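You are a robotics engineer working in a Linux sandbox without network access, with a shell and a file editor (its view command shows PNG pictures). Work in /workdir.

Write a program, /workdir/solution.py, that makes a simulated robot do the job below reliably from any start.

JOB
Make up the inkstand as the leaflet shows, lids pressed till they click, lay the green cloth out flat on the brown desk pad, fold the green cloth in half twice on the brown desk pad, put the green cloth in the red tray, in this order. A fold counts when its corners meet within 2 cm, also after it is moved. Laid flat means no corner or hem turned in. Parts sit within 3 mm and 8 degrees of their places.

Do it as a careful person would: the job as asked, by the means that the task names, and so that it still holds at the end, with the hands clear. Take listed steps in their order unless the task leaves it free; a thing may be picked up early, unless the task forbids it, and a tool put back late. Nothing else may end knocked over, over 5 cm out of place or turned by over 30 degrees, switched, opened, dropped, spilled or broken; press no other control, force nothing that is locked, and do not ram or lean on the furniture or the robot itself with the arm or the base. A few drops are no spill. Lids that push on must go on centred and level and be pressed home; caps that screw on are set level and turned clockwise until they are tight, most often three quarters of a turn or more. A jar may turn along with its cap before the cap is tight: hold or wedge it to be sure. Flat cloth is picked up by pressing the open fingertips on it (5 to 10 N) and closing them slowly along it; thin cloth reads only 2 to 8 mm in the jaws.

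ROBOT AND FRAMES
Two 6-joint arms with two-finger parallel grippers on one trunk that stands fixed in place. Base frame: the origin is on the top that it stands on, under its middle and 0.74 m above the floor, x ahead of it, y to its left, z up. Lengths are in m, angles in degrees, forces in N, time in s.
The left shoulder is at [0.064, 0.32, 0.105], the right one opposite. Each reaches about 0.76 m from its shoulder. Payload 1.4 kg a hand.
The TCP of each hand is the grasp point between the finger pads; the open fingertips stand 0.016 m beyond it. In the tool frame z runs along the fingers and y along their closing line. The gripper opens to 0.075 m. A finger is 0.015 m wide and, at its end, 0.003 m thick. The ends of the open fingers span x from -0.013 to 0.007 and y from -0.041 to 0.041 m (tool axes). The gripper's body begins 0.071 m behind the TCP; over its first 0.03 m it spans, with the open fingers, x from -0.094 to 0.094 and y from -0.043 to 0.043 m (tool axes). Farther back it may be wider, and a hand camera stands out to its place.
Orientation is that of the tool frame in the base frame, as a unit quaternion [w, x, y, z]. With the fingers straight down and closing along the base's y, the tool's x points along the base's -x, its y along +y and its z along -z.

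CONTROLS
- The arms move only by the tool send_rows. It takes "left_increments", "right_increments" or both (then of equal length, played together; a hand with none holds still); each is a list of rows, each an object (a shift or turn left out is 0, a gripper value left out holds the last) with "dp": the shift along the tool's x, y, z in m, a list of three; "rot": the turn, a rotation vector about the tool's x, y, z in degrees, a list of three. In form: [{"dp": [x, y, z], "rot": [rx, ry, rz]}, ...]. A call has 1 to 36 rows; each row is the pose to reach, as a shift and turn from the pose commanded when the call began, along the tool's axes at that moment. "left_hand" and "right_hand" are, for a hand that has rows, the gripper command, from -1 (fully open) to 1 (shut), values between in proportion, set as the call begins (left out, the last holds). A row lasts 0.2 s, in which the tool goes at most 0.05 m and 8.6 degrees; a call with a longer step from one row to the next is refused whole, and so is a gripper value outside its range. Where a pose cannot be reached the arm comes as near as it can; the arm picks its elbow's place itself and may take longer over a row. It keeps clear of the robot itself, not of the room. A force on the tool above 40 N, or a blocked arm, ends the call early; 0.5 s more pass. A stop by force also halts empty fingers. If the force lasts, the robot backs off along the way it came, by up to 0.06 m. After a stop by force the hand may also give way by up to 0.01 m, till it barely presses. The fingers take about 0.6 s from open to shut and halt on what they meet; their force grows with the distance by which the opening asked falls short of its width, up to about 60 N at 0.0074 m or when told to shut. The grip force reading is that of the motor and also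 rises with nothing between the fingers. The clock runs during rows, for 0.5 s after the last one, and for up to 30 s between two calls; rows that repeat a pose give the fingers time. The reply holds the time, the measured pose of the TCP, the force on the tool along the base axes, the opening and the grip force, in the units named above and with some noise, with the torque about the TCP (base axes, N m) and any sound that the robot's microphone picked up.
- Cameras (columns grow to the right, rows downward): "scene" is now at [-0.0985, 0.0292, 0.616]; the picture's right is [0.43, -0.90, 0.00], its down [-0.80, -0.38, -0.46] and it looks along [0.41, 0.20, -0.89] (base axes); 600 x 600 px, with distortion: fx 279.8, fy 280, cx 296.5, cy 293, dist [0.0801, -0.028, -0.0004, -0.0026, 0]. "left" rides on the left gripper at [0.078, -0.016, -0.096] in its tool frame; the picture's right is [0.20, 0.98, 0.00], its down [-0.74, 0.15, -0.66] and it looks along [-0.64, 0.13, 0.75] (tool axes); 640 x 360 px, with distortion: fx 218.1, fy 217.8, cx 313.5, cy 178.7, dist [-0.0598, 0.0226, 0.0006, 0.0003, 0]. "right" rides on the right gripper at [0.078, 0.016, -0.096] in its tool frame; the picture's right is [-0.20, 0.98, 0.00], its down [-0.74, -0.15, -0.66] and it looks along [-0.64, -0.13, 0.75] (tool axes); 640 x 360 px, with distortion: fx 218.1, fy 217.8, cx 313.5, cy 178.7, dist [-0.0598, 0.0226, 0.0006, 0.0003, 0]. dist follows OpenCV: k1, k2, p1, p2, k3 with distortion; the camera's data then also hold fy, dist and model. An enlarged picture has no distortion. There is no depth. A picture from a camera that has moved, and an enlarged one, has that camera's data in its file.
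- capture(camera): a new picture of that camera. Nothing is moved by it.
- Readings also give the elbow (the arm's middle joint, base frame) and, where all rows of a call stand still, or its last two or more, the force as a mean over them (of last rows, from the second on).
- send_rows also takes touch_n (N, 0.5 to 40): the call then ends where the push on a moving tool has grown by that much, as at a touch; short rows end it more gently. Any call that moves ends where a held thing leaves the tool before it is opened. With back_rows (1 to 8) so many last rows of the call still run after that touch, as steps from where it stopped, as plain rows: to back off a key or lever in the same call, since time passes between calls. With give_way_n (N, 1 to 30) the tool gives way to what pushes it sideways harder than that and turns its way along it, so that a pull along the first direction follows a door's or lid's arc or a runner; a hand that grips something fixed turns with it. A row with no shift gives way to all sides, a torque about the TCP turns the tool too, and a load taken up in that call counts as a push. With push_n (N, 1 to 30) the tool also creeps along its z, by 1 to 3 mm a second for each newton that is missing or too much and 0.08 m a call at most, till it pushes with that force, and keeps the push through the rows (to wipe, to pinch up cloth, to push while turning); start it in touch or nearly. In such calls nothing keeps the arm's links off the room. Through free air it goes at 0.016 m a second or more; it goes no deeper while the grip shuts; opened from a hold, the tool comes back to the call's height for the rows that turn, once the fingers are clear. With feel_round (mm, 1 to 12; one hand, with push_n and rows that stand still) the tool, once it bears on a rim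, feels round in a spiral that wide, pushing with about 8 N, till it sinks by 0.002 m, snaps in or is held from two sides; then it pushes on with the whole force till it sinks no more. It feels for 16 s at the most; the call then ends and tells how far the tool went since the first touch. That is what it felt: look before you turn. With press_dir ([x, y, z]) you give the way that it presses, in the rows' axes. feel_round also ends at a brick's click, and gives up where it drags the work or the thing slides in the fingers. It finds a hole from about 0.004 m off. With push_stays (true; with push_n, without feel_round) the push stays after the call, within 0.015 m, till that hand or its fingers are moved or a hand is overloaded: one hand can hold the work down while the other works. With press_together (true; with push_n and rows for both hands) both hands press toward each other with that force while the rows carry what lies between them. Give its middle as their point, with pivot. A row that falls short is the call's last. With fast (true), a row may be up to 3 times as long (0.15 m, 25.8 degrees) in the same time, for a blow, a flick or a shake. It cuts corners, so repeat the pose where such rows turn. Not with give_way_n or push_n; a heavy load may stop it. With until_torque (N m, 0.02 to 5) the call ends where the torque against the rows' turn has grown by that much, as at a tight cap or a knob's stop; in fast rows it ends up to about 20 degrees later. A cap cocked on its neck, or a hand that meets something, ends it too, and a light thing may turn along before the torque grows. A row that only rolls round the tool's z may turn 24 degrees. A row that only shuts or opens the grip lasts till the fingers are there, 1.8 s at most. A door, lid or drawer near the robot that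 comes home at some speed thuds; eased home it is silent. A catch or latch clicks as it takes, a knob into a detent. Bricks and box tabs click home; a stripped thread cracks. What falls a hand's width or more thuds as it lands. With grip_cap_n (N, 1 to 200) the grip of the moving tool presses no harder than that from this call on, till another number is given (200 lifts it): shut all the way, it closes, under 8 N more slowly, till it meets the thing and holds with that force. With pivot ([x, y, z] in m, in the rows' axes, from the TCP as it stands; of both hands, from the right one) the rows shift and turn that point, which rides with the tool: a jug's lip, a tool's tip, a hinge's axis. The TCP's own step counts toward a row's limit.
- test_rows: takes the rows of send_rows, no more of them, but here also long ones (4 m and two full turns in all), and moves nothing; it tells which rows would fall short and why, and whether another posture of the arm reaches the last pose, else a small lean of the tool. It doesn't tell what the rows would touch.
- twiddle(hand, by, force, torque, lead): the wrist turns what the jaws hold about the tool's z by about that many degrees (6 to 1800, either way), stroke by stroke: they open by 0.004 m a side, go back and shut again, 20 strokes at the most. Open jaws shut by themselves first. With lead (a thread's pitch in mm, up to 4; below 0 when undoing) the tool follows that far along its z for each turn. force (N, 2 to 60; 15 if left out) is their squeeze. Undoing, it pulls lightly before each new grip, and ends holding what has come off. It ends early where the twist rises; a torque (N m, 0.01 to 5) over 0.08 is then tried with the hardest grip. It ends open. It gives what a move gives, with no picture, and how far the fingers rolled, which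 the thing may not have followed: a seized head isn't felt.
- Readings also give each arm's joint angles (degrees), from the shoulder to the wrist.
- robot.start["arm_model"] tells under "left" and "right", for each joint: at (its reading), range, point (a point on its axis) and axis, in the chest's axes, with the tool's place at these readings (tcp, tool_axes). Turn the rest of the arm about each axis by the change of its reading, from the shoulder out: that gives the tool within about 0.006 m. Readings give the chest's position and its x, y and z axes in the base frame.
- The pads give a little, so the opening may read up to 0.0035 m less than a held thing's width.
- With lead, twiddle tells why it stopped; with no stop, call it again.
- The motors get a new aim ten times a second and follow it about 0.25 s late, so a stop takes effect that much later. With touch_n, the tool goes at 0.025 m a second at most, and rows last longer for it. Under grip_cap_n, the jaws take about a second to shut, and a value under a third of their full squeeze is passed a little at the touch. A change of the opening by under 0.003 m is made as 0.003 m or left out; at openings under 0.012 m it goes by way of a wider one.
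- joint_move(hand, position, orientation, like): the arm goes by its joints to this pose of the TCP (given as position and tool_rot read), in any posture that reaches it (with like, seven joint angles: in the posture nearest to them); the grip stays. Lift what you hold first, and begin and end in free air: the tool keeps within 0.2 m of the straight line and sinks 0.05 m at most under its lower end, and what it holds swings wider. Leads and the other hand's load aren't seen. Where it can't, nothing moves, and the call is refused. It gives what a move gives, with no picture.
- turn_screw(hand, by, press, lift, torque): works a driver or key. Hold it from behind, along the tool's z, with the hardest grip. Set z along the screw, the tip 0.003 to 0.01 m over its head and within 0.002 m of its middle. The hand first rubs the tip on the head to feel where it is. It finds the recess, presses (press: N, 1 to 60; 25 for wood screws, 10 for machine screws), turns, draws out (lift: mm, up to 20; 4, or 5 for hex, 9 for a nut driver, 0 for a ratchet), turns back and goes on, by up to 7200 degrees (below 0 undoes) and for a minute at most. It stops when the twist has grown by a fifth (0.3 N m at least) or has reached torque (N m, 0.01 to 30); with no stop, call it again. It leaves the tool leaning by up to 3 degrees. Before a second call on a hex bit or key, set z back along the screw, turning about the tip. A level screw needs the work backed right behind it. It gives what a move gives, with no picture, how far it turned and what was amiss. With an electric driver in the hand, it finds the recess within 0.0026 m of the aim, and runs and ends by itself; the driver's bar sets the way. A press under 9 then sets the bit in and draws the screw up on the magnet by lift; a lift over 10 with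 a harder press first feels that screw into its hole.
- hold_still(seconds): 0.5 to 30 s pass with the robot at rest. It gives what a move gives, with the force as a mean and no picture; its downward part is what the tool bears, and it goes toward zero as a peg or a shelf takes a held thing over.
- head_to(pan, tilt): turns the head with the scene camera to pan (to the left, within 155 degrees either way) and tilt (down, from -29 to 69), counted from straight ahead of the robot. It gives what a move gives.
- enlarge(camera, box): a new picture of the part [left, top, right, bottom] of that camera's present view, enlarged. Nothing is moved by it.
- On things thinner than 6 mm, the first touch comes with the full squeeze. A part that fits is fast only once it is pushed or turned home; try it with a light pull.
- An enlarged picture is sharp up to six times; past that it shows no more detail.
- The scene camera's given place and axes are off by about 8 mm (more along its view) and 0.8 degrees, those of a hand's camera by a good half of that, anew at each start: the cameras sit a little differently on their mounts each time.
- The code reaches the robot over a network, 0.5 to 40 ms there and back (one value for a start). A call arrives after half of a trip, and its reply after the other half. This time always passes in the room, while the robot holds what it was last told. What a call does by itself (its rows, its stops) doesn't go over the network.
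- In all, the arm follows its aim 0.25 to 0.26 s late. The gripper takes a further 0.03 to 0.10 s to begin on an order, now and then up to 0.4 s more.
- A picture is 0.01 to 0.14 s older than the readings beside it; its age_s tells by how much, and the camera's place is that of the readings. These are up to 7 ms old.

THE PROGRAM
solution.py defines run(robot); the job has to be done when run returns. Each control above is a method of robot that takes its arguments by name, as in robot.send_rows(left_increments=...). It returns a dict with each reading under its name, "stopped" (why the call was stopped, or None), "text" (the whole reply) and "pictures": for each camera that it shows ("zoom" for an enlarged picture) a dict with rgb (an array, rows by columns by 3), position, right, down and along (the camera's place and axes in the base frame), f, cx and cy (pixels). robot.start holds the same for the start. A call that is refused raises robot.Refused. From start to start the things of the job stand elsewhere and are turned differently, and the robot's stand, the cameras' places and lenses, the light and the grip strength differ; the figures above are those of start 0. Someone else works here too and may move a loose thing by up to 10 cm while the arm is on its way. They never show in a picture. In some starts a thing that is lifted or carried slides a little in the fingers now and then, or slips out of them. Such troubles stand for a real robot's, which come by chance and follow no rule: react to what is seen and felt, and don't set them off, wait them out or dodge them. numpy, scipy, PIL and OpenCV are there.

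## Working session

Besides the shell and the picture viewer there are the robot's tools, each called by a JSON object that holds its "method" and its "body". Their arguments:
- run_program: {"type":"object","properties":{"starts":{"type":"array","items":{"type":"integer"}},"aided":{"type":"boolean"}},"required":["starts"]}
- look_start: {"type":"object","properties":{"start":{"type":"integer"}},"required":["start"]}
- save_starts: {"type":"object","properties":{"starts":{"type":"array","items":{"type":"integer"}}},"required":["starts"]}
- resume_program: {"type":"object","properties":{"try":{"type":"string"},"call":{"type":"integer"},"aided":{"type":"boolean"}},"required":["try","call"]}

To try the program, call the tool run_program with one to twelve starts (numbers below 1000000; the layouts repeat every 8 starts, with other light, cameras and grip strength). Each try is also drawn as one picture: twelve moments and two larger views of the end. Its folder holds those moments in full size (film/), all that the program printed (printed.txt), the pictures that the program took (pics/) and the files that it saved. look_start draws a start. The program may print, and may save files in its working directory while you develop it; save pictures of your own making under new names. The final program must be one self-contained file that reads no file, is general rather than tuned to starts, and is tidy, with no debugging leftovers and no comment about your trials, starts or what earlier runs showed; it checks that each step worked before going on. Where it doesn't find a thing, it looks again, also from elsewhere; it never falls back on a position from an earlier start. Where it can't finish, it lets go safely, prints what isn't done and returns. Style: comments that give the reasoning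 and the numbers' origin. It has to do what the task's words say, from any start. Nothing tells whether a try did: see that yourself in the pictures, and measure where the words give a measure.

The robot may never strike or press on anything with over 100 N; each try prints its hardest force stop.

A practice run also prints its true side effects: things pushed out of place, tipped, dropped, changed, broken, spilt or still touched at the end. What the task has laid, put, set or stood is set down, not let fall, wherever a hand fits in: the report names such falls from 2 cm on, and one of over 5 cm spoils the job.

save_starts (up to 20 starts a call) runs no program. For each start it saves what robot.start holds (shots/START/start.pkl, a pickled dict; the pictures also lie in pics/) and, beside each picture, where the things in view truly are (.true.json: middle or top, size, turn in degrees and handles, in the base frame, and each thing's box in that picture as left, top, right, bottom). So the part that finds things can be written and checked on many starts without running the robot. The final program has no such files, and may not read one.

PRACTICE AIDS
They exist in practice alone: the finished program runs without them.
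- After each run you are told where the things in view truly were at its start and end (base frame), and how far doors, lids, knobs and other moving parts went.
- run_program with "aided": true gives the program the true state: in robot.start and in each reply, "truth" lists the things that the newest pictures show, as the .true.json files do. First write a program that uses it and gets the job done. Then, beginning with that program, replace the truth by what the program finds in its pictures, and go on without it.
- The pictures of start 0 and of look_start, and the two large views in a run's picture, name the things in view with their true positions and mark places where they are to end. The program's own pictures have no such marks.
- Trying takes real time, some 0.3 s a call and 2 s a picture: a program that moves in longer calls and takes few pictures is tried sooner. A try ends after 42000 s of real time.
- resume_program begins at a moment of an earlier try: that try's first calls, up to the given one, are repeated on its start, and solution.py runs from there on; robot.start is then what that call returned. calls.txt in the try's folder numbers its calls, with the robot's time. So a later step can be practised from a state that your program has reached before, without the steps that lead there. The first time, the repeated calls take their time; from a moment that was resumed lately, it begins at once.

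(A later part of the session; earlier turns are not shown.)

```bash
cd /workdir && cat src/n_cloth.py src/m_cloth.py
```

```text
# --------------------------------------------------------- handling cloth

SCOOP_TILT = 50  # degrees from upright, as far as the hand's body allows


def scooping(arm, flip=0.0):
    """The tilt of a hand that has scooped up an edge and turned it over by this share of half a turn.

    The left wrist runs out of roll first, and makes up for it by leaning.
    """
    return (20 * flip, -SCOOP_TILT + 5 * flip, -135 * flip) if arm.side == 'left' else (0, SCOOP_TILT, 175 * flip)


def sole(R):
    """From the TCP to the middle of the line on which the ends of the fingers bear."""
    return R @ [np.interp(-R[2, 0], [-0.09, 0.09], [HEEL, TOE]), 0, TIP]


def standing(point, R):
    return np.asarray(point, float) - sole(R), R


def compromise(wishes, before=None, beside=None):
    """Turns (rotation vectors) away from the wished poses that give the arms room, and the poses then.

    wishes gives each arm's (point, R); the turns are kept small and near to those before.
    A single arm makes room for the other as it stands, or for the posture beside that it is to take.
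    """
    idle = [beside or arm.other.posture for arm in wishes if arm.other not in wishes]
    before = np.zeros(3 * len(wishes)) if before is None else before

    @functools.lru_cache(None)
    def posture(arm, *vector):
        return Posture(arm, standing(wishes[arm][0], turn(vector) @ wishes[arm][1]))

    def postures(x):
        return [posture(arm, *vector) for arm, vector in zip(wishes, x.reshape(-1, 3))]

    def room(x):
        both = postures(x)
        return np.concatenate([each.room for each in both] + [[Posture.apart(*both, *idle)]])

    def misfit(x):
        return np.r_[x / 40, (x - before) / 60, np.logaddexp(0, 5 * (0.8 - room(x)))]

    x, rng = descend(misfit, before), np.random.default_rng(0)
    for _ in range(12):
        if room(x).min() < 0.7:  # caught in a corner
            x = min(x, descend(misfit, before + rng.normal(0, 15, len(x))), key=lambda x: length(misfit(x)))
    if room(x).min() < 0.6: LOG('tight', [w[0] for w in wishes.values()], x.round(), np.argmin(room(x)), 'room %.2f' % room(x).min())
    if room(x).min() < 0.4:
        raise Trouble('the arms have no room')
    return x, [each.pose for each in postures(x)]


def carry(rig, routes, step=0.025, beside=None):
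    """Lead the fingertips along routes of (x, y, z, yaw) and maybe a new tilt, leaning no more than the arms need."""
    routes = {arm: np.array([[*station, *arm.tilt][:7] for station in [[*arm.spot, arm.yaw], *route]], float)
              for arm, route in routes.items()}
    counts = np.max([length(np.diff(route, axis=0) / ([0.03, 0.03, 0.04] + 4 * [20])) for route in routes.values()], 0)
    fine = [np.concatenate([np.linspace(a, b, int(n) + 2)[1:] for a, b, n in zip(route, route[1:], counts)])
            for route in routes.values()]
    turns = np.concatenate([turn_of(arm.goal[1] @ down(arm.yaw, *arm.tilt).T) for arm in routes])
    stations = []
    for points in zip(*fine):
        turns, poses = compromise({arm: (p[:3], down(*p[3:])) for arm, p in zip(routes, points)}, turns, beside)
        stations.append(poses)
    for arm, route in routes.items():
        arm.yaw, *arm.tilt = route[-1, 3:]
    return rig.travel(dict(zip(routes, zip(*stations))), step, free=False)


def carry_between(rig, way, step=0.025):
    """Lead both hands as one through stations of (x, y, z, span, turn): their middle, distance and turn from y."""
    now = wrap(heading(rig.left.spot - rig.right.spot) - 90)
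    return carry(rig, {arm: [[*([x, y] + k * span / 2 * toward(turned + 90)), z, arm.yaw + turned - now,
                              *(scooping(arm, *flip) if flip else ())] for x, y, z, span, turned, *flip in way]
                       for arm, k in ((rig.left, 1), (rig.right, -1))}, step)


def shift(rig, moves, step=0.012, beside=None):
    return carry(rig, {arm: [[*(arm.spot + move), arm.yaw]] for arm, move in moves.items()}, step, beside)


def lift_off(rig, arms):
    shift(rig, {arm: 0.05 * UP for arm in arms}, 0.02)


class Stance:
    """A way for a hand to stand on the cloth, with one open fingertip on outer and the other toward a heading.

    On spread cloth the inner finger stays (meet 1), so that the rest lies as it was seen;
    on a heap the fingers meet halfway (meet 0), or they would dig into more layers.
    """

    def __init__(self, arm, outer, direction, pitch, meet, cost):
        self.arm, self.pitch, self.meet = arm, pitch, meet
        self.spot, self.ridge = (outer + share * GATHER / 2 * toward(direction) for share in (1, 1 + meet))
        self.yaw = arm.outward(self.spot) + wrap(direction + 90 - arm.outward(self.spot), 180)
        self.inner, R = np.sign(toward(self.yaw + 90) @ toward(direction)), down(self.yaw, pitch)
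        self.open = Posture(arm, standing(at(self.spot, -0.005), R), GATHER)
        self.shut = Posture(arm, standing(at(self.ridge, -0.005), R), 0.0)
        room = min(min(each.room.min(), each.apart(arm.other.posture) - 0.5) for each in (self.open, self.shut))
        self.cost = cost + (pitch / 60) ** 2 + 4 * max(0, 1.2 - room)


def stances_on(arm, patch, i, way):
    """Stances for pinching an end of a hem. A ridge forms most surely across a hem, least so on the bias."""
    corner = patch.angles(0.03)[i] < 150
    outer, inner = patch.along_hem(i + (0 if corner else 6 * way), way)
    along = heading(inner - outer)
    choices = [(along, patch.bulge(i, way) / 0.005), (along + 90 * way, 1.0)]
    if corner:
        across = wrap(heading(patch.along_hem(i, -way)[1] - outer) - along)
        choices[1:] = [(along + np.clip(across, -95, 95), 0.6 + patch.bulge(i, -way) / 0.01), (along + across / 2, 1.0)]
    meet = int(patch.area > HEAP)
    best = [min((Stance(arm, outer, direction, pitch, meet, cost) for pitch in range(-32, 50, 8)), key=lambda each: each.cost)
            for direction, cost in choices]
    return [each for each in best if each.cost < 3.5]


def set_down(rig, wishes, force):
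    poses = dict(zip(wishes, compromise(wishes)[1]))
    for arm, pose in poses.items():
        arm.go(*pose, opening=arm.opening)
    low = compromise({arm: (at(point, 0.007), R) for arm, (point, R) in wishes.items()})[1]
    rig.travel({arm: [standing(at(point, z), R if arm.opening > 0.01 else pose[1]) for z in (0.025, 0.007)]
                for (arm, (point, R)), pose in zip(wishes.items(), low)}, 0.015)
    for arm in wishes:
        press(arm, force)


def work_fingers(rig, arms, opening, meet=0, step=0.007, rest=0, cap=40):
    """Open or shut pressing fingers; meet 1 keeps the inner one still, 0 their middle.

    They go in steps, because a lower layer of cloth only follows fingers that are slow.
    """
    starts = {arm: (*arm.goal, arm.opening) for arm in arms}
    steps = max(1, int(np.ceil(max(abs(arm.opening - opening) for arm in arms) / step)))
    for share in np.arange(1, steps + 1) / steps:
        closed = {arm: share * (start[2] - opening) for arm, start in starts.items()}
        poses = {arm: [(p + meet * arm.inner * R[:, 1] * closed[arm] / 2, R)] for arm, (p, R, _) in starts.items()}
        openings = {arm: start[2] - closed[arm] for arm, start in starts.items()}
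        for _ in range(3):
            try:
                rig.play(poses, openings, rest=rest, free=False, grip_cap_n=cap)
                break
            except Trouble:  # a ridge that collapses between the fingers is taken for a thing lost
                pass


def pinch(stance):
    """Press the open fingertips on the cloth, shut them on a ridge of it and raise that a little."""
    arm = stance.arm
    arm.yaw, arm.tilt, arm.inner, arm.opening = stance.yaw, (stance.pitch, 0, 0), stance.inner, GATHER
    LOG('stance', arm.side, stance.spot, 'cost %.2f yaw %.0f pitch %.0f' % (stance.cost, stance.yaw, stance.pitch))
    set_down(arm.rig, {arm: (at(stance.spot, 0.08), stance.open.pose[1])}, 7)
    work_fingers(arm.rig, [arm], 0.0, stance.meet, 0.012)
    arm.grip(0.0)
    arm.move(arm.goal[0] + 0.015 * UP, step=0.006)
    LOG('pinched', arm.width)
    check_hold([arm])


def check_hold(arms):
    if min(arm.width for arm in arms) < EMPTY:
        raise Trouble('a hand does not hold the cloth')


def let_go(rig, arms, opening=0.04):
    rig.play({arm: [arm.goal] * 3 for arm in arms}, {arm: opening for arm in arms}, rest=0)
    lift_off(rig, arms)


def slide(rig, spots, pivot, goal, angle):
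    """Press the hands on their spots of the cloth and draw it over the desk.

    Its point pivot comes to the goal while it turns by the angle. The hands lean from the start as
    they must at the end, and part a little, which keeps the cloth between them taut. The soft
    wrists trail; part of that is made up for, and the rest they catch up as they slowly ease off.
    """
    for arm, spot in spots.items():
        arm.yaw, arm.tilt, arm.opening = arm.outward(spot) - angle / 2, (0, 0, 0), 0.004
    places = np.linspace([*pivot, 0], [*goal, angle], 2 + int(abs(angle) / 12))
    for where in places[[-1, 0]]:
        wishes = {arm: (placed(at(spot - pivot, 0), where), down(arm.yaw + where[2], *arm.tilt)) for arm, spot in spots.items()}
        for arm, (_, R) in zip(spots, compromise(wishes)[1]):
            arm.yaw, *arm.tilt = *angles_of(rot('z', -where[2]) @ R), 0
    set_down(rig, {arm: (at(spot, 0.04), down(arm.yaw, *arm.tilt)) for arm, spot in spots.items()}, 6); f0 = [(arm.spot - at(spots[arm], 0)) * 1000 for arm in spots]
    middle = np.mean(list(spots.values()), 0)
    carry(rig, {arm: [[*placed(at(spot - pivot + 0.003 * unit(spot - middle), arm.spot[2] - 0.001), where), arm.yaw + where[2]]
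                      for where in places[1:]] for arm, spot in spots.items()}, 0.008); f1 = [np.r_[(arm.read[0] - arm.aim[0])[:2] * 1000, arm.force[2]] for arm in spots]
    lags = {arm: at(0.6 * (arm.aim[0] - arm.read[0]), 0) for arm in spots}
    shift(rig, lags, 0.002)
    shift(rig, {arm: at(-lag / 2, 0.005) for arm, lag in lags.items()}, 0.001)
    lift_off(rig, spots); LOG('   slide', *np.round(f0), '|', *np.round(f1), [np.round(arm.tilt) for arm in spots])


def scoop(rig, sides):
    """Take the cloth by its faces where it juts over the desk's edge; sides gives each hand's y of its edge.

    The lower finger dives past the edge, reaches 25 mm under all layers, rises with them and moves a little
    way in over the desk.
    """
    for arm in sides:
        arm.yaw, arm.tilt, arm.opening = 0.0, scooping(arm), FULL_OPENING
    wishes = {arm: (np.array([rig.brink + 0.02, y, 0.02]), down(0, *arm.tilt)) for arm, y in sides.items()}
    stations, under = {}, min(0.025, (np.ptp(list(sides.values())) - 0.104) / 2)  # or the upper fingers would meet
    for (arm, y), (_, R) in zip(sides.items(), compromise(wishes)[1]):
        arm.inner = -np.sign(R[2, 1])
        toe, slant = R @ [0.007, arm.inner * FULL_OPENING / 2, TIP], min(0, R[0, 2] / R[2, 2])
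        stations[arm] = [([rig.brink + x + slant * min(z, 0), y + MIRROR[arm.side] * inward, z] - toe, R) for x, inward, z in
                         [(0.012, -0.018, 0.015), (0.008, -0.012, -0.026), (0.005, under, -0.033), (0.003, under, 0.004),
                          (-0.002, under, 0.004)]]
        arm.go(*stations[arm].pop(0), opening=FULL_OPENING)
    rig.travel({arm: way[:2] for arm, way in stations.items()}, 0.008); ims = [HANDS(rig)]
    rig.travel({arm: way[2:] for arm, way in stations.items()}, 0.008); ims += [HANDS(rig)]
    work_fingers(rig, list(sides), 0.0, 1, 0.016, 1, 20); ims += [HANDS(rig)]; SAVE('scoop', np.hstack(ims))
    LOG('scoop', [arm.width for arm in sides], 'under %.3f' % under, [[r[a.side + '_width'] for a in sides] for r in [rig.robot.hold_still(seconds=0.5) for _ in range(2)]])
    check_hold(sides)


def slip_out(rig):
    """Let go of scooped cloth; the lower fingers leave sideways, so that their pulls cancel."""
    arms, apart = (rig.right, rig.left), unit(rig.left.spot - rig.right.spot)
    for arm in arms:
        arm.inner = -np.sign(arm.goal[1][2, 1])
    work_fingers(rig, arms, 0.02, 1, 0.02, 1)
    shift(rig, {arm: 0.003 * UP - MIRROR[arm.side] * 0.035 * apart for arm in arms})
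    lift_off(rig, arms)


def put_down(rig):
    """After a mishap, lay whatever hangs from the hands on the pad, and free them."""
    holding = [arm for arm in rig.arms if arm.opening == 0 and arm.width > EMPTY and arm.tips[2] > 0.04]
    empty = [arm for arm in rig.arms if arm not in holding]
    withdraw(rig, empty)
    if holding:
        move = rig.model['pad'][:2] + [0.08, -0.04] - np.mean([arm.spot[:2] for arm in holding], 0)
        with contextlib.suppress(Trouble):
            shift(rig, {arm: at(move, max(0, 0.15 - arm.spot[2])) for arm in holding}, 0.025)
        with contextlib.suppress(Trouble):
            shift(rig, {arm: (0.015 - arm.spot[2]) * UP for arm in holding}, 0.025)
        withdraw(rig, holding)


def withdraw(rig, arms):
    """Open the hands and take them aside; an arm that is in the other's way gets a second turn."""
    for arm in 2 * list(arms):
        with contextlib.suppress(Trouble):
            if arm.opening < 0.03:
                arm.grip(0.03)
        with contextlib.suppress(Trouble):
            if arm.tips[2] < 0.045:
                arm.move(arm.goal[0] + (0.06 - arm.tips[2]) * unit(UP - arm.goal[1][:, 2]))
        with contextlib.suppress(Trouble):
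            step_aside(rig, [arm])


# ------------------------------------------------------------------ cloth

CLOTH_SIDE = 0.31
CLOTH_PLAN = Plan((-0.08, -0.36), (0.50, 0.52), 0.001)
FOOT_PLATE = np.concatenate([chain([x, 0.205, 0, 0.012], [x, 0.395, 0, 0.012], 12) for x in (0.035, 0.06, 0.082)])
AROUND = np.array([[x, y, z] for x in (-1, 0, 1) for y in (-1, 0, 1) for z in (-1, 0, 1) if x or y or z], float)
GATHER = 0.045  # the opening from which a pinch begins
EMPTY = 0.0005
HEAP = 0.24 * CLOTH_SIDE ** 2  # the most that a crumpled cloth covers
STRIDE = 0.002  # between the points of an outline of the cloth


def behind_robot(rig, view, z):
    """The cells of the plan that the robot hides, or nearly hides, from its head."""
    robot = np.zeros(view.rgb.shape[:2], np.float32)
    for ball in np.r_[rig.left.posture.balls, rig.right.posture.balls, POLE[:8], FOOT_PLATE]:
        rim = view.project(ball[:3] + (ball[3] + 0.015) * unit(AROUND))
        cv2.fillConvexPoly(robot, cv2.convexHull(np.clip(rim, -9999, 9999).astype(np.int32)), 1.0)
    return sample(robot, view.project(at(CLOTH_PLAN.xy, z))) > 0


def cloth_in(rig, camera, view, z, hidden):
    """The cells of the plan that show cloth in a picture.

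    In any light, green is 1.26 times as high against red on grey things as on the pad, and 2 times
    on the cloth. Its sheen is grey, so grey counts where nothing but the pad could be in view.
    """
    uv, pad = view.project(at(CLOTH_PLAN.xy, z)), rig.model['pad']
    rgb, seen = sample(blur(view.rgb, 1.0), uv) + 0.1, view.inside(uv)
    bare = (np.abs((CLOTH_PLAN.xy - pad[:2]) @ rot('z', pad[2])[:2, :2]).max(-1) < PAD_SIDE / 2 - 0.006) & seen & ~hidden
    ratio = rgb[..., 1] / rgb[..., 0]
    if bare.any() and np.percentile(ratio[bare], 3) < 0.86:
        rig.pad_colours[camera] = np.median(rgb[bare & (ratio < 1.08 * np.percentile(ratio[bare], 3))], 0)
    red, green, _ = rig.pad_colours.get(camera, rig.pad_colours['scene'])
    sure = rgb[..., 1] > 1.40 * green / red * rgb[..., 0] + 1.5
    sheen = bare & (ratio > 1.16 * green / red) & (rgb[..., 0] < 0.8 * red)
    mask = ndimage.binary_opening(seen & (sure | sheen), iterations=1)
    return largest(ndimage.binary_closing(mask, iterations=2), sure)


class Patch:
    """The cloth as the head sees it, taken to lie at the height z; a view from the right hand may fill in."""

    def __init__(self, rig, z=0.002, second=None):
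        points = None
        for _ in range(2):
            self.view = rig.look(points, 14)
            self.hidden = behind_robot(rig, self.view, z)
            mask = cloth_in(rig, 'scene', self.view, z, self.hidden)
            if mask.sum() * CLOTH_PLAN.cell ** 2 < 0.03 * CLOTH_SIDE ** 2:
                raise Trouble('the cloth is not to be seen')
            points = at(CLOTH_PLAN.xy[mask][::37], z)
        if second:
            mask |= self.hidden & cloth_in(rig, 'right', second, z, self.hidden | ~grown(mask, 30))
        self.trace(ndimage.binary_fill_holes(largest(mask, mask)), CLOTH_PLAN.picture(self.view, z)[0][..., 1])

    def trace(self, mask, light):
        """Find the outline, and the creases: where the shading changes by 2.5 % a millimetre."""
        self.mask, self.area = mask, mask.sum() * CLOTH_PLAN.cell ** 2
        self.middle = CLOTH_PLAN.xy[mask].mean(0)
        self.depth = ndimage.distance_transform_edt(mask) * CLOTH_PLAN.cell
        self.creased = (ndimage.gaussian_gradient_magnitude(np.log(light + 5), 1.5) > 0.025) & (self.depth > 0.006)
        contour = cv2.findContours(mask.astype(np.uint8), cv2.RETR_EXTERNAL, cv2.CHAIN_APPROX_NONE)[0][0]
        rim = ndimage.gaussian_filter1d(CLOTH_PLAN.place(contour[:, 0]), 1.0, axis=0, mode='wrap')
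        way = np.r_[0, np.cumsum(length(np.diff(rim, axis=0)))]
        self.rim = np.stack([np.interp(np.arange(0, way[-1], STRIDE), way, part) for part in rim.T], -1)

    def stretch(self, i, j):
        """The outline from its point i on to j."""
        return np.roll(self.rim, -i, 0)[:(j - i) % len(self.rim) + 1]

    def roughness(self, i, j):
        """The creased share of the 25 mm of cloth that border a stretch of the outline."""
        band = (self.depth > 0.006) & (self.depth < 0.025)
        near = cdist(CLOTH_PLAN.xy[band][::3], self.stretch(i, j)[::4]).min(1) < 0.025
        return self.creased[band][::3][near].mean()

    def legs(self, reach):
        n = round(reach / STRIDE)
        return np.roll(self.rim, -n, 0) - self.rim, np.roll(self.rim, n, 0) - self.rim

    def angles(self, reach):
        """The inner angle of the outline at each of its points, between legs of this length."""
        ahead, back = (np.degrees(np.arctan2(leg[:, 1], leg[:, 0])) for leg in self.legs(reach))
        return (back - ahead) % 360

    def cornerness(self, i):
        """Up to 1 for a true corner lying flat: folds are rounded, and meet a hem at any angle."""
        near, far = self.angles(0.012)[i], self.angles(0.03)[i]
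        square = np.exp(-((near - 97) / 22) ** 2 - ((far - 93) / 16) ** 2)
        return max(square, 0.4 * (near < 90 and far < 90))

    def vertices(self, widest=150):
        angle = (self.angles(0.012) + self.angles(0.03)) / 2
        return np.flatnonzero((angle == ndimage.minimum_filter1d(angle, 17, mode='wrap')) & (angle < widest))

    def within(self, point, depth):
        """The nearest place that lies this far inside the outline."""
        inside = CLOTH_PLAN.xy[self.depth >= depth]
        return inside[length(inside - point).argmin()]

    def along_hem(self, i, way, depth=0.009):
        """Places for two fingertips just inside the outline, from its point i on (way: 1 or -1)."""
        outer = self.within(self.rim[i % len(self.rim)], depth)
        ahead = np.roll(self.rim, -i, 0)[::way]
        inner = self.within(ahead[np.argmax(length(ahead - outer) > GATHER)], depth)
        return outer, outer + GATHER * unit(inner - outer)

    def bulge(self, i, way):
        """How far the next 6 cm of the outline stray from a straight line."""
        leg = np.roll(self.rim, -i, 0)[::way][3:30]
        return np.ptp(leg @ toward(heading(leg[-1] - leg[0]) + 90))

    def hems(self):
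        """Stretches (doubt, i, j) of the outline that may be a hem lying open: long, straight, smooth, from a corner."""
        bends = cv2.approxPolyDP(self.rim.astype(np.float32), 0.007, True)[:, 0]
        ends, found = list(self.vertices(145)), []
        ends += [i for i in cdist(bends, self.rim).argmin(1) if length(self.rim[ends] - self.rim[i]).min() > 0.025]
        for i, j in itertools.permutations(ends, 2):
            stretch, chord = self.stretch(i, j), self.rim[j] - self.rim[i]
            if length(chord) > 0.09 and len(stretch) * STRIDE < 1.4 * length(chord):
                crooked = np.ptp(stretch @ toward(heading(chord) + 90))
                whole = abs(length(chord) - CLOTH_SIDE) < 0.017 and crooked < 0.015 and self.area > 0.6 * CLOTH_SIDE ** 2
                found.append((-4 * whole + np.interp(length(chord), [0.09, 0.16, 0.31, 0.33, 0.36], [3.5, 2, 0, 0, 4]) + crooked / 0.02
                              + 8 * self.roughness(i, j) - 1.5 * (self.cornerness(i) + self.cornerness(j)), i, j))
        return sorted(found)

    def far_edge(self, width, slack=0.035):
        """The right and left ends of a straight edge of this width that faces away from the robot, if there is one."""
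        found, corners = [], self.vertices(130)
        for i in corners:
            for j in corners:
                edge, way = self.rim[j] - self.rim[i], (j - i) % len(self.rim) * STRIDE
                if abs(length(edge) - width) < slack and way < 1.12 * length(edge) and abs(heading(edge) - 90) < 45:
                    found.append((abs(length(edge) - width), i, j))
        return self.rim[list(min(found)[1:])] if found else None

    def far_corners(self):
        return self.rim[(self.rim @ [[1, 1], [-1, 1]]).argmax(0)]

    def near_corners(self):
        return self.rim[(self.rim @ [[-1, -1], [-1, 1]]).argmax(0)]

    def quadrangle(self):
        """Corners of the four straight sides that fit the outline: near left, near right, far right, far left."""
        box = cv2.boxPoints(cv2.minAreaRect(self.rim.astype(np.float32))).astype(float)
        out = unit(box - np.roll(box, 1, 0)) + unit(box - np.roll(box, -1, 0))
        corners = box[np.argsort([(heading(v) - 90) % 360 for v in out])]
        for _ in range(3):
            nearest = self.off_sides(corners).argmin(0)
            if np.bincount(nearest, minlength=4).min() < 5:
                break
            lines = [cv2.fitLine(self.rim[nearest == k] * 1000, cv2.DIST_L1, 0, 0.01, 0.01).ravel() for k in range(4)]
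            lines = np.array([[-dy, dx, (dy * x - dx * y) / 1000] for dx, dy, x, y in lines], float)
            crossings = np.cross(np.roll(lines, 1, 0), lines)
            corners = crossings[:, :2] / crossings[:, 2:]
        return corners

    def off_sides(self, corners):
        """Distances of the outline's points from each side of a polygon."""
        sides, ways = np.roll(corners, -1, 0) - corners, self.rim - corners[:, None]
        share = np.clip(np.einsum('kni,ki->kn', ways, sides) / length(sides)[:, None] ** 2, 0, 1)
        return length(ways - share[..., None] * sides[:, None])
```

```bash
cd /workdir && cat src/c_rig.py
```

```text
# ------------------------------------------------------------------- arms

FULL_OPENING = 0.076  # m of opening for a gripper command of -1; the jaws stop at 0.075
TIP = 0.016           # the fingertips stand this far beyond the TCP
TOE, HEEL = 0.006, -0.008  # the flat end of a finger along the tool's x, felt by pressing it down aslant
# Each start has its own errors. The arm: six joint offsets and the sag of three joints (degrees)
# and a shift of the whole (m). A camera: turn (degrees) and shift (m) on its mount, and its lens.
ARM_SD = [1.2, 1.0, 1.0, 3.0, 3.0, 3.0, 0.7, 1.2, 1.2, 0.012, 0.012, 0.006]
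HAND_CAMERA_SD = [0.5] * 3 + [0.006] * 3 + [0.006] * 3
HEAD_CAMERA_SD = [0.9] * 3 + [0.010] * 3 + [0.006] * 3
PLAY_SD = [0.08, 0.08, 0.08, 0.2, 0.2, 0.2]  # degrees; backlash, different after every move
TIPS = np.array([0.004, 0.0, TIP])  # the point between the very ends of the fingers
BACK = -0.025  # the hands stay ahead of this x; behind the arms stands the leaflet
POLE = np.r_[[[0, 0, 0.02, 0.055]], chain([0, 0, 0.06, 0.036], [-0.16, 0, 0.58, 0.036], 16)]  # bears the head


def over(tips, R):
    """The pose that puts the fingertips at this point."""
    return np.asarray(tips, float) - R @ TIPS, R


def between(a, b, share):
    return a[0] + (b[0] - a[0]) * share, a[1] @ turn(turn_of(a[1].T @ b[1]) * share)


def rows_for(a, b, step):
    """Rows needed between two poses; 7 degrees a row stay under the limit of 8.6."""
    return max(1, int(np.ceil(max(length(b[0] - a[0]) / step, length(turn_of(a[1].T @ b[1])) / 7))))


def true_joints(q, errors):
    """Joint angles as they truly are, from those read. A joint sags as its load reaches out."""
    upper, fore, hand = np.radians([q[1], q[1] + q[2] - ELBOW_STRAIGHT, q[1] + q[2] + q[3]])
    hand_out = np.sin(hand) * np.sin(np.radians(q[4]))
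    fore_out = np.sin(fore) - 1 + 0.3 * hand_out
    sag = errors[6:9] * [np.sin(upper) - 0.3 + 0.7 * fore_out, fore_out, hand_out]
    return q + errors[:6] + np.r_[0, sag, 0, 0]


class Posture:
    """An arm in some pose, and its room to each limit: 1 or more is comfortable, at 0 it is met.

    The robot keeps clear of itself by its readings, so that part is judged by them too.
    """

    def __init__(self, arm, pose, opening=None):
        self.pose, read = pose, arm.as_read(pose)
        shape = hand_balls(arm.side, arm.opening if opening is None else opening)
        hand, links, (upper, fore) = carried(shape, pose), link_balls(arm.side, *pose), link_balls(arm.side, *read)
        self.balls = np.concatenate([hand, *links])
        self.as_read = np.r_[carried(shape, read), upper, fore]
        q, short = inverse(arm.side, *read), length(arm.truly(read)[0] - pose[0])
        joints = np.r_[np.minimum(q - RANGES[:, 0], RANGES[:, 1] - q), q[2] - ELBOW_STRAIGHT - 10 - 1000 * short]
        bulky, laden = hand[hand[:, 3] > 0.015], np.r_[hand, links[1], carried(arm.load, pose)]
        desk, leaflet = (bulky[:, 2] - bulky[:, 3]).min(), (hand[:, 0] - hand[:, 3]).min() - BACK
        things = min([gap(laden, balls) for balls in arm.rig.obstacles.values()] + [desk, leaflet])
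        self.room = np.r_[joints / 8, gap(self.as_read[:len(shape)], np.r_[upper, POLE]) / 0.015, things / 0.01]

    def apart(self, other):
        """Room to the other arm; the balls may fall short of its true shape by 10 mm."""
        return min(gap(self.balls, other.balls) / 0.018, gap(self.as_read, other.as_read) / 0.022)


class Arm:
    """One arm. All poses that go in and out are true ones; only aim and read are the motors'."""

    def __init__(self, rig, side):
        self.rig, self.side = rig, side
        start = rig.robot.start
        self.take_readings(start)
        self.aim, self.opening = self.read, self.width
        self.load = np.zeros((0, 4))  # balls that fill what it holds, in the tool's axes
        self.yaw, self.tilt = 0.0, (0, 0, 0)  # how it last stood on the cloth
        self.inner = 0  # the side, along the tool's y, of the finger that lies under scooped cloth
        model, camera = start['arm_model'][side], View(start['pictures'][side])
        R = Rotation.from_matrix(np.array(model['tool_axes']).T).as_matrix()
        self.mount = (R.T @ (camera.p - self.read[0]), R.T @ camera.R)
        self.lens = camera.moved(*self.mount)  # the whole picture, in the tool's axes
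        self.unknowns = [side + ' arm', side + ' camera']
        rig.model.add(self.unknowns[0], 0.0, ARM_SD)
        rig.model.add(self.unknowns[1], 0.0, HAND_CAMERA_SD)

    def take_readings(self, reply):
        w, x, y, z = reply[self.side + '_tool_rot']
        self.read = (np.array(reply[self.side + '_position'], float), Rotation.from_quat([x, y, z, w]).as_matrix())
        self.width = reply[self.side + '_width']
        self.force = np.array(reply[self.side + '_ft_force'], float)

    def truly(self, pose):
        errors = self.rig.model[self.unknowns[0]]
        p, R = forward(self.side, true_joints(inverse(self.side, *pose), errors))
        return p + errors[9:], R

    def as_read(self, pose):
        errors = self.rig.model[self.unknowns[0]]
        wanted = inverse(self.side, pose[0] - errors[9:], pose[1])
        q = wanted
        for _ in range(3):
            q = q + wanted - true_joints(q, errors)
        return forward(self.side, q)

    @property
    def pose(self):
        return self.truly(self.read)

    @property
    def goal(self):
        return self.truly(self.aim)

    @property
    def tips(self):
        p, R = self.pose
        return p + R @ TIPS

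    @property
    def spot(self):
        p, R = self.goal
        return p + sole(R)

    @property
    def other(self):
        return self.rig.right if self is self.rig.left else self.rig.left

    def outward(self, point):
        return heading(np.asarray(point)[:2] - FOOT[self.side][:2])

    @property
    def posture(self):
        return Posture(self, self.goal)

    def ease(self, pose, other=None, opening=None):
        posture = Posture(self, pose, opening)
        return min(posture.room.min(), posture.apart(other) if other else np.inf)

    def lean(self, tips, yaw, pitch=0):
        """The pose for the fingertips at this point that leans in or out no more than it must."""
        out = self.outward(tips)
        wanted = down(np.clip(wrap(yaw - out), -105, 105), pitch)
        tried = []
        for tilt in sorted(range(-60, 101, 3), key=abs):
            pose = over(tips, rot('z', out) @ rot('y', -tilt) @ wanted)
            tried.append((self.ease(pose), pose))
            if tried[-1][0] >= 1:
                break
        return max(tried, key=lambda option: option[0])[1]

    def raised(self, pose, rise):
        """A pose this much higher. The wrist cannot keep the fingers down up there, so they may lean out."""
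        tips, out = pose[0] + pose[1] @ TIPS + rise * UP, self.outward(pose[0])
        for tilt in range(0, 60, 2):
            high = over(tips, rot('z', out) @ rot('y', -tilt) @ rot('z', -out) @ pose[1])
            if inverse(self.side, *self.as_read(high))[3] < RANGES[3, 1] - 4:
                break
        return high

    def line(self, p, R=None, step=0.03, start=None):
        start = start or self.goal
        end = (np.asarray(p, float), start[1] if R is None else R)
        n = rows_for(start, end, step)
        return [between(start, end, k / n) for k in range(1, n + 1)]

    def sweep(self, p, R, step=0.035, start=None):
        """Poses on the way along which all joints turn evenly, so that none meets its limit."""
        a, b = (inverse(self.side, *self.as_read(pose)) for pose in (start or self.goal, (np.asarray(p, float), R)))
        n = 2
        while True:
            poses = [forward(self.side, a + (b - a) * k / n) for k in range(n + 1)]
            worst = max(max(length(u[0] - v[0]) / step, length(turn_of(u[1].T @ v[1])) / 7)
                        for u, v in zip(poses, poses[1:]))
            if worst <= 1:
                return [self.truly(pose) for pose in poses[1:]]
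            n = max(n + 1, int(n * worst))

    def way(self, p, R, start=None):
        """A clear way through free air: one sweep, or else two by the shortest of many detours."""
        ends, other = [start or self.goal, (np.asarray(p, float), R)], self.other.posture
        a, b = (inverse(self.side, *self.as_read(pose)) for pose in ends)
        least = min(1.0, *(self.ease(pose, other) for pose in ends)) - 0.15
        lowest = min((p + R @ TIPS)[2] for p, R in ends) - 0.015

        def clear(q):
            pose = self.truly(forward(self.side, q))
            return (pose[0] + pose[1] @ TIPS)[2] > lowest and self.ease(pose, other) > least

        def open_between(a, b):
            return all(map(clear, np.linspace(a, b, 2 + int(np.abs(b - a).max() / 2.5))))

        if open_between(a, b):
            return self.sweep(*ends[1], start=ends[0])
        rng = np.random.default_rng(0)
        detours = a + (b - a) * rng.random((600, 6)) + rng.normal(size=(600, 6)) * np.linspace(5, 45, 600)[:, None]
        for q in sorted(detours, key=lambda q: length(q - a) + length(q - b)):
            if (RANGES[:, 0] < q).all() and (q < RANGES[:, 1]).all() and open_between(q, a) and open_between(q, b):
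                first = self.sweep(*self.truly(forward(self.side, q)), start=ends[0])
                return first + self.sweep(*ends[1], start=first[-1])
        raise Trouble('the %s arm finds no clear way' % self.side)

    def go(self, p, R, **options):
        return self.follow(self.way(p, R), **options)

    def follow(self, poses, opening=None, **options):
        return self.rig.play({self: poses}, {} if opening is None else {self: opening}, **options)

    def move(self, p, R=None, step=0.03, **options):
        return self.follow(self.line(p, R, step), **options)

    def swing(self, p, R, **options):
        return self.follow(self.sweep(p, R), **options)

    def grip(self, opening, rows=3, **options):
        return self.follow([self.goal] * rows, opening, rest=0, **options)

    def camera(self, view, x):
        """The view as it truly is, given x: the errors of arm and camera and the joints' play."""
        p, R = forward(self.side, true_joints(view.joints, x[:12]) + x[21:27])
        p = p + x[9:12]
        seen = view.moved(p + R @ (self.mount[0] + x[15:18]), R @ turn(x[12:15]) @ self.mount[1], x[18:21])
        seen.tool = (p, R)
        return seen

    def from_tool(self, view, x=None):
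        """The view in the tool's axes."""
        x = self.rig.model[self.unknowns[1]] if x is None else x
        return view.moved(self.mount[0] + x[3:6], turn(x[:3]) @ self.mount[1], x[6:9])

    def look(self, points=None, border=10):
        """A picture from the hand; with points (in the tool's axes), enlarged around them."""
        view = self.rig.shoot(self.side, self.from_tool(self.lens), points, border)
        return self.adopt(view)

    def adopt(self, view):
        R = view.R @ self.mount[1].T
        view.joints, view.width = inverse(self.side, view.p - R @ self.mount[0], R), self.width
        return self.camera(view, np.r_[self.rig.model.belief(self.unknowns)[0], np.zeros(6)])

    def fingers_in(self, view, grow=0.002):
        """An image that is 1 where the gripper hides the view (hulls measured in its pictures)."""
        mask, local = np.zeros(view.rgb.shape[:2], np.float32), self.from_tool(view)
        finger = np.array([[0.007, 0, 0.017], [0.007, 0.004, 0.017], [0.0, 0, 0.017], [0.009, 0.008, -0.006],
                           [0.009, 0.027, -0.052], [0.009, 0, -0.052], [-0.035, 0, -0.045], [-0.08, 0, -0.07],
                           [-0.03, 0.03, -0.08], [-0.015, 0, -0.012]])
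        hulls = [(finger + [0, view.width / 2, 0]) * [1, s, 1] for s in (-1, 1)]
        hulls.append(np.array([[x, y, z] for y in (-0.07, 0.07) for x, z in ((-0.095, -0.066), (0.0, -0.11))]))
        for hull in hulls:
            corners = cv2.convexHull(np.round(np.clip(local.project(hull), -9999, 9999)).astype(np.int32))
            cv2.fillConvexPoly(mask, corners, 1.0)
            cv2.polylines(mask, [corners], True, 1.0, 1 + int(2 * grow * view.f[0] / 0.12))
        return mask


class Rig:
    """The robot, with a model of the errors of its arms and cameras that it fits as it looks."""

    def __init__(self, robot):
        self.robot, self.model, self.obstacles, self.clicked = robot, Estimate(), {}, False
        self.pad_colours, self.brink = {}, None
        self.model.add('head camera', 0.0, HEAD_CAMERA_SD)
        self.left, self.right = Arm(self, 'left'), Arm(self, 'right')
        self.arms = (self.right, self.left)
        self.head = View(robot.start['pictures']['scene'])

    def play(self, paths, openings=None, rest=2, free=True, **options):
        """Move the arms along their lists of poses, together; returns the last reply.

        rest rows let the lagging arms arrive. free says that the move ends touching nothing.
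        """
        n = max(len(path) for path in paths.values()) + rest
        paths = {arm: [arm.as_read(pose) for pose in path] for arm, path in paths.items()}
        paths = {arm: path + path[-1:] * (n - len(path)) for arm, path in paths.items()}
        for arm, opening in (openings or {}).items():
            arm.opening = opening
            options[arm.side + '_hand'] = float(np.clip(1 - 2 * opening / FULL_OPENING, -1, 1))
        done = 0
        while done < n:
            # A call takes 36 rows, and a turn is told without ambiguity up to half a circle.
            count = 1
            while done + count < n and count < 36 and all(
                    length(turn_of(arm.aim[1].T @ path[done + count][1])) < 165 for arm, path in paths.items()):
                count += 1
            rows = {arm.side + '_increments': [{'dp': (arm.aim[1].T @ (p - arm.aim[0])).tolist(),
                                                'rot': turn_of(arm.aim[1].T @ R).tolist()}
                                               for p, R in path[done:done + count]] for arm, path in paths.items()}
            try:
                reply = self.robot.send_rows(**rows, **options)
            except self.robot.Refused as refusal:
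                raise Trouble(str(refusal)) from refusal
            done += count
            short = np.array(re.findall(r'short by ([\d.]+) m and ([\d.]+) deg', reply['text']) or [[9, 9]], float)
            reply['cut'] = bool(reply['stopped']) or ('out of reach' in reply['text'] and (short > [0.004, 6]).any())
            self.clicked |= any(sound in line for line in reply['text'].splitlines() if line.startswith('heard')
                                for sound in ('snap', 'click'))
            for arm in (self.left, self.right):
                arm.take_readings(reply)
            for arm, path in paths.items():
                arm.aim = path[done - 1]
                # Stops and pushes shift the commanded pose unseen; at rest it is the pose read.
                astray = length(arm.aim[0] - arm.read[0]) > 0.002 or length(turn_of(arm.aim[1].T @ arm.read[1])) > 0.8
                if reply['cut'] or 'push_n' in options or (free and rest and done == n and astray):
                    arm.aim = arm.read
            if reply['cut']:
                raise Trouble(reply['stopped'] or 'a pose was out of reach')
        return reply

    def travel(self, stations, step=0.025, **options):
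        """Take the arms through their lists of poses, reaching each station at the same moment."""
        paths = {arm: [arm.goal] for arm in stations}
        for poses in zip(*stations.values()):
            n = max(rows_for(path[-1], pose, step) for path, pose in zip(paths.values(), poses))
            for path, pose in zip(paths.values(), poses):
                path += [between(path[-1], pose, k / n) for k in range(1, n + 1)]
        both = zip(*(paths.get(arm, itertools.repeat(arm.goal)) for arm in self.arms))
        room = [Posture.apart(*map(Posture, self.arms, poses)) for poses in both]
        if min(room) < min(0.15, room[0] - 0.1):
            raise Trouble('the arms would meet')
        return self.play({arm: path[1:] for arm, path in paths.items()}, **options)

    def shoot(self, camera, whole, points, border):
        if points is None:
            return View(self.robot.capture(camera=camera)['pictures'][camera])
        uv = whole.project(points).reshape(-1, 2)
        low, high = np.clip(uv.min(0) - border, 0, whole.size), np.clip(uv.max(0) + border, 0, whole.size)
        half = whole.size / 2 * max(((high - low) / whole.size).max(), 1 / 6)  # sharp up to six times
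        middle = np.clip((low + high) / 2, half, whole.size - half)
        box = np.round(np.r_[middle - half, middle + half]).astype(int).tolist()
        return View(self.robot.enlarge(camera=camera, box=box)['pictures']['zoom'])

    def turn_head(self, pan, tilt):
        self.robot.head_to(pan=pan, tilt=tilt)
        self.head = self.shoot('scene', self.head, None, 0)

    def head_camera(self, view, x):
        p, R = view.given
        return view.moved(p + R @ x[3:6], R @ turn(x[:3]), x[6:9])

    def look(self, points=None, border=6):
        """A picture from the head; with points, enlarged around them."""
        return self.adopt(self.shoot('scene', self.adopt(self.head), points, border))

    def adopt(self, view):
        view.given = (view.p, view.R)
        return self.head_camera(view, self.model['head camera'])




def push(arm, poses, force, opening=None, **options):
    return arm.follow(poses, opening, rest=0, push_n=force, press_dir=(arm.aim[1].T @ -UP).tolist(), **options)


def press(arm, force, rows=4):
    """Creep down until the hand bears with this force; it goes on pressing afterwards."""
    for _ in range(6):
        before = arm.tips[2]
        push(arm, [arm.goal] * rows, force)
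        if before - arm.tips[2] < 0.0015:
            return
```

```bash
cd /workdir && cat src/a_geo.py; cat tools/lib.py
```

```text
import contextlib
import copy
import functools
import itertools
import re

import cv2
import numpy as np
from scipy import ndimage
from scipy.spatial.distance import cdist
from scipy.spatial.transform import Rotation


class Trouble(Exception):
    """A step has not gone as it should."""


# A picture that lacks what is looked for leaves an empty selection, on which numpy raises the other two.
MISHAPS = (Trouble, ValueError, IndexError)


# ---------------------------------------------------------------- geometry

UP = np.array([0.0, 0.0, 1.0])


def rot(axis, degrees):
    c, s = np.cos(np.radians(degrees)), np.sin(np.radians(degrees))
    if axis == 'x':
        return np.array([[1, 0, 0], [0, c, -s], [0, s, c]])
    if axis == 'y':
        return np.array([[c, 0, s], [0, 1, 0], [-s, 0, c]])
    return np.array([[c, -s, 0], [s, c, 0], [0, 0, 1]])


def turn(vector):
    return Rotation.from_rotvec(np.array(vector, float), degrees=True).as_matrix()


def turn_of(R):
    return Rotation.from_matrix(R).as_rotvec(degrees=True)


def wrap(angle, period=360.0):
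    return (angle + period / 2) % period - period / 2


def length(v):
    return np.linalg.norm(v, axis=-1)


def unit(v):
    return v / np.maximum(length(v), 1e-12)[..., None]


def heading(v):
    return float(np.degrees(np.arctan2(v[1], v[0])))


def toward(degrees):
    return np.array([np.cos(np.radians(degrees)), np.sin(np.radians(degrees))])


def at(xy, z):
    """Points of the desk's plane, raised to the height z."""
    xy = np.asarray(xy, float)[..., :2]
    return np.concatenate([xy, np.broadcast_to(z, xy.shape[:-1])[..., None]], -1)


def down(yaw, pitch=0.0, roll=0.0, spin=0.0):
    """Fingers down, the hand's camera facing the heading yaw.

    pitch swings the tips that way and roll to the left of it; spin then turns the hand about its own axis.
    """
    return rot('z', yaw) @ rot('y', -pitch) @ rot('x', roll) @ rot('z', spin) @ np.diag([-1.0, 1.0, -1.0])


def angles_of(R):
    """The yaw, pitch and roll that give this orientation."""
    return Rotation.from_matrix(R @ down(0)).as_euler('ZYX', degrees=True) * [1, -1, 1]


def pose_of(where):
    """The pose (p, R) of a place, which is (x, y, yaw) and may go on with z and tilts about x and y."""
    x, y, yaw, z, *tilts = np.r_[where, 0, 0, 0][:6]
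    return np.array([x, y, z]), turn([*tilts, 0]) @ rot('z', yaw)


def placed(points, where):
    """Points given in a thing's own axes, for the thing standing at this place."""
    p, R = pose_of(where)
    return np.asarray(points, float) @ R.T + p


# -------------------------------------------------------------- kinematics

# Link sizes and ranges as robot.start['arm_model'] gives them; its third joint does not move.
FOOT = {'left': np.array([0.06, 0.30, 0.105]), 'right': np.array([0.06, -0.30, 0.105])}
SHOULDER_OUT, UPPER_ARM, FOREARM, WRIST = 0.02, 0.264, np.array([0.245, 0.0, 0.06]), 0.074
TCP_FROM_WRIST = np.array([0.044, 0.0, 0.1663])
RANGES = np.array([[-148, 173], [-88, 118], [2, 175], [-88, 88], [2, 178], [-118, 118]], float)
ELBOW_STRAIGHT = np.degrees(np.arctan2(FOREARM[2], FOREARM[0]))
MIRROR = {'left': -1.0, 'right': 1.0}


def link_poses(side, q):
    """Poses (p, R) of the foot, upper arm, forearm, wrist and TCP at the joint angles q."""
    m, poses = MIRROR[side], [(FOOT[side], np.eye(3))]
    R = rot('z', m * q[0])
    p = FOOT[side] + R[:, 0] * SHOULDER_OUT
    for angle, link in ((q[1], [0, 0, UPPER_ARM]), (q[2] - 90, FOREARM), (q[3], [WRIST, 0, 0])):
        R = R @ rot('y', angle)
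        poses.append((p, R))
        p = p + R @ link
    R = R @ rot('z', m * (90 - q[4])) @ rot('x', m * q[5]) @ rot('y', 90)
    return poses + [(p + R @ TCP_FROM_WRIST, R)]


def forward(side, q):
    return link_poses(side, q)[-1]


def inverse(side, p, R):
    """Joint angles (elbow up) for a pose of the TCP; too far out, the arm is just stretched."""
    m = MIRROR[side]
    wrist = p - R @ TCP_FROM_WRIST - FOOT[side]
    azimuth = heading(wrist)
    R = rot('z', -azimuth) @ R
    swing = np.degrees(np.arcsin(np.clip(R[1, 2], -1, 1)))
    pitch = wrap(heading([R[0, 2], -R[2, 2]]) - 90) + 90
    out = length(wrist[:2]) - SHOULDER_OUT - WRIST * np.cos(np.radians(pitch))
    up = wrist[2] + WRIST * np.sin(np.radians(pitch))
    span, fore = np.hypot(out, up), length(FOREARM)
    bend = np.arccos(np.clip((span ** 2 - UPPER_ARM ** 2 - fore ** 2) / (2 * UPPER_ARM * fore), -1, 1))
    lift = np.arccos(np.clip((span ** 2 + UPPER_ARM ** 2 - fore ** 2) / (2 * UPPER_ARM * span), -1, 1))
    shoulder, elbow = np.degrees(np.arctan2(out, up) - lift), np.degrees(bend) + ELBOW_STRAIGHT
    roll = heading(((rot('y', pitch) @ rot('z', swing)).T @ R[:, 1])[1:])
    return np.array([m * azimuth, shoulder, elbow, pitch - shoulder - elbow + 90, 90 - m * swing, m * roll])


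def chain(a, b, n):
    """A row of n balls (x, y, z, radius) from the ball a to the ball b."""
    return np.add(a, np.outer(np.arange(n) / max(n - 1, 1), np.subtract(b, a)))


def gap(balls, others):
    """The least distance between two sets of balls."""
    return (cdist(balls[:, :3], others[:, :3]) - balls[:, 3:] - others[:, 3]).min() if len(others) else 1.0


def carried(balls, pose):
    """Balls that are given in the tool's axes, for the tool in this pose."""
    return np.c_[balls[:, :3] @ pose[1].T + pose[0], balls[:, 3]]


@functools.lru_cache(None)
def hand_balls(side, opening):
    """Balls that fill the gripper and its camera, laid over their pictures from the head."""
    camera_y, jaw = MIRROR[side] * 0.016, opening / 2
    balls = [chain([0.078, camera_y, -0.096, 0.020], [0.088, camera_y, -0.107, 0.015], 2),
             chain([0.055, camera_y, -0.108, 0.010], [0.0, 0.0, -0.135, 0.010], 4),
             chain([-0.044, 0, -0.115, 0.036], [-0.044, 0, -0.175, 0.042], 3)]
    for s in (-1, 1):
        balls += [chain([-0.005, s * 0.028, -0.086, 0.017], [-0.080, s * 0.028, -0.086, 0.017], 5),
                  chain([-0.083, s * 0.025, -0.057, 0.009], [-0.096, s * 0.035, -0.073, 0.010], 2),
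                  chain([0.001, s * (jaw + 0.003), 0.004, 0.005], [-0.004, s * (jaw + 0.014), -0.055, 0.014], 6),
                  chain([-0.012, s * (jaw + 0.003), -0.016, 0.004], [-0.045, s * (jaw + 0.008), -0.062, 0.010], 4)]
    return np.concatenate(balls)


# Balls that fill the foot and the three links of an arm, each in its own axes. They are fitted
# to the poses at which test_rows finds that the robot would meet itself.
LINKS = [np.r_[chain([0, -0.075, -0.075, 0.043], [0, 0.075, -0.075, 0.043], 7),
               chain([0, 0, -0.085, 0.060], [0, 0, -0.025, 0.064], 3)],
         chain([0, 0, 0, 0.046], [0, 0, 0.268, 0.044], 9),
         np.r_[chain([0, 0, 0, 0.058], [0.020, 0, 0.050, 0.062], 2),
               chain([0.060, 0, 0.060, 0.040], [0.200, 0, 0.070, 0.044], 6)],
         np.r_[chain([0, 0, 0, 0.050], [0.070, 0, 0, 0.033], 3),
               chain([0.065, -0.015, 0.070, 0.035], [0.065, 0.015, 0.070, 0.035], 2),
               chain([0.075, 0, 0.035, 0.034], [0.095, 0, 0.088, 0.018], 2)]]


def link_balls(side, p, R):
    """Balls that fill an arm: first its foot and upper arm, then its forearm and wrist."""
    balls = [carried(shape, pose) for shape, pose in zip(LINKS, link_poses(side, inverse(side, p, R)))]
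    return np.concatenate(balls[:2]), np.concatenate(balls[2:])


# ----------------------------------------------------------- least squares

def jacobian(function, x, steps):
    base = function(x)
    return base, np.stack([(function(x + step) - base) / step.sum() for step in np.diag(steps)], -1)


def descend(misfit, x):
    """The nearest least-squares minimum of a function of some angles (degrees)."""
    for _ in range(25):
        r, J = jacobian(misfit, x, np.full(len(x), 0.2))
        step = -np.linalg.lstsq(J, r, rcond=None)[0]
        step *= min(1, 15 / max(length(step), 1e-9))
        step = min((step * share for share in (1, 0.4, 0.15, 0.05, 0)), key=lambda step: length(misfit(x + step)))
        x = x + step
        if length(step) < 0.1:
            break
    return x


class Estimate:
    """Named groups of unknowns with priors, fitted to all observations by robust Gauss-Newton."""

    def __init__(self):
        self.slots, self.terms = {}, []
        self.x, self.prior, self.sd, self.cov = np.zeros(0), np.zeros(0), np.zeros(0), np.zeros((0, 0))

    def add(self, name, value, sd):
        old, sd = len(self.x), np.asarray(sd, float)
        value = np.broadcast_to(value, sd.shape)
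        self.slots[name] = np.arange(old, old + len(sd))
        self.x, self.prior, self.sd = np.r_[self.x, value], np.r_[self.prior, value], np.r_[self.sd, sd]
        cov = np.diag(self.sd ** 2)
        cov[:old, :old] = self.cov
        self.cov = cov

    def __getitem__(self, name):
        return self.x[self.slots[name]]

    def index(self, names):
        return np.concatenate([self.slots[name] for name in names])

    def belief(self, names):
        i = self.index(names)
        return self.x[i], self.cov[np.ix_(i, i)]

    def observe(self, names, residual):
        """Take in one more observation; residual gives its misfit in standard deviations."""
        self.terms.append((self.index(names), residual))
        for _ in range(12):
            H, g = np.diag(self.sd ** -2), (self.x - self.prior) * self.sd ** -2
            for i, term in self.terms:
                r, J = jacobian(term, self.x[i], self.sd[i] * 1e-3)
                weight = 1 / (1 + (r / max(1.5, 2 * np.median(np.abs(r)))) ** 2)
                H[np.ix_(i, i)] += J.T @ (J * weight[:, None])
                g[i] += J.T @ (r * weight)
            self.cov = np.linalg.inv(H)
            step = self.cov @ g
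            self.x = self.x - step
            if np.abs(step / self.sd).max() < 0.01:
                break


import glob, os, pickle, json, sys
os.makedirs('/tmp/w', exist_ok=True); os.chdir('/tmp/w')
for f in sorted(glob.glob('/workdir/src/[a-y]_*.py')) + ['/workdir/src/dbg.py']:
    exec(compile(open(f).read(), f, 'exec'))
def loadpic(path):
    d = json.load(open(path[:-4] + '.json')); d['rgb'] = np.array(Image.open(path).convert('RGB')); return d
class Fake:
    Refused = Exception
    def __init__(s, start): s.start = start
def offline(mark):
    d = pickle.load(open('/workdir/runs/' + mark, 'rb')); rig = Rig(Fake(d['start'])); m = rig.model
    m.slots, m.x, m.prior, m.sd, m.cov = d['model']; rig.head.__dict__ = d['head']
    for a, s in zip((rig.left, rig.right), d['arms']):
        a.aim, a.opening, a.mount, a.lens.__dict__ = s; a.read = a.aim
    return rig, d['extra']
def show(ims, cols, name='m'):
    h = max(i.shape[0] for i in ims); w = max(i.shape[1] for i in ims); rows = -(-len(ims) // cols)
    W = np.zeros((h * rows, w * cols, 3), np.uint8)
    for k, i in enumerate(ims):
        i = np.clip(i, 0, 255); i = np.dstack([i] * 3) if i.ndim == 2 else i
        W[k // cols * h:k // cols * h + i.shape[0], k % cols * w:k % cols * w + i.shape[1]] = i
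    Image.fromarray(W).save('/workdir/pics/%s.png' % name)
def replayed(run, mark, back=0):
    """rig + Patch from the last head zoom taken before the mark"""
    rig, _ = offline('%s/mark_%s.pkl' % (run, mark)); d = pickle.load(open('/workdir/runs/%s/mark_%s.pkl' % (run, mark), 'rb')); rig.__dict__.update(d['more'])
    return rig, d
def patch_from(rig, path, z=0.002):
    rig.look = lambda *a: rig.adopt(View(loadpic(path)))
    return Patch(rig, z)
def patch_jpg(f):
    im = np.zeros(CLOTH_PLAN.xy.shape[:2] + (3,), np.float32); im[...] = (170, 120, 80)
    im[::-1, ::-1][30:480, 70:620] = np.array(Image.open(f))
    marks = grown((im[..., 2] > im[..., 1] + 15) | (im[..., 1] > 175), 2)
    rgb = cv2.inpaint(im.astype(np.uint8), marks.astype(np.uint8), 2, cv2.INPAINT_TELEA).astype(np.float32)
    m = ndimage.binary_opening(rgb[..., 1] > 1.03 * rgb[..., 0] + 2, iterations=1); m = ndimage.binary_fill_holes(ndimage.binary_closing(largest(m, m), iterations=2))
    P = Patch.__new__(Patch); P.trace(m, rgb[..., 1]); P.rgb = rgb; return P
class Ghost:
    """kinematic stand-in for the robot"""
    Refused = Exception
    def __init__(s, rig): s.rig, s.start, s.t, s.least = rig, rig.robot.start, 0, 9; s.pose = {a.side: a.aim for a in rig.arms}
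    def reply(s):
        r = dict(text='', stopped=None)
        for k, (p, R) in s.pose.items():
            r[k + '_position'], r[k + '_tool_rot'], r[k + '_width'], r[k + '_ft_force'] = p, np.roll(Rotation.from_matrix(R).as_quat(), 1), 0.002, [0, 0, 0]
        return r
    def hold_still(s, **k): return s.reply()
    def send_rows(s, **kw):
        start = dict(s.pose); n = max(len(kw.get(k + '_increments', [])) for k in start); s.t += 0.5 + 0.2 * n
        for i in range(n):
            for k, (p, R) in start.items():
                if k + '_increments' in kw: r = kw[k + '_increments'][i]; s.pose[k] = (p + R @ r['dp'], R @ turn(r['rot']))
            P = [Posture(a, a.truly(s.pose[a.side])) for a in s.rig.arms]
            v = np.r_[P[0].room, P[1].room, P[0].apart(P[1])]
            if v.min() < s.least:
                import traceback; s.least = v.min(); s.where = ([x.name for x in traceback.extract_stack()][2:-2], i, n, int(v.argmin()))
        return s.reply()
def ghostly(run):
    global SHOWP, SEE, HANDS, SAVE
    rig, d = replayed(run, 'cal'); rig.robot = Ghost(rig); rig.look = lambda *a: None
    SHOWP = SEE = SAVE = lambda *a: None; HANDS = lambda rig: np.zeros((2, 2))
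    return rig
```

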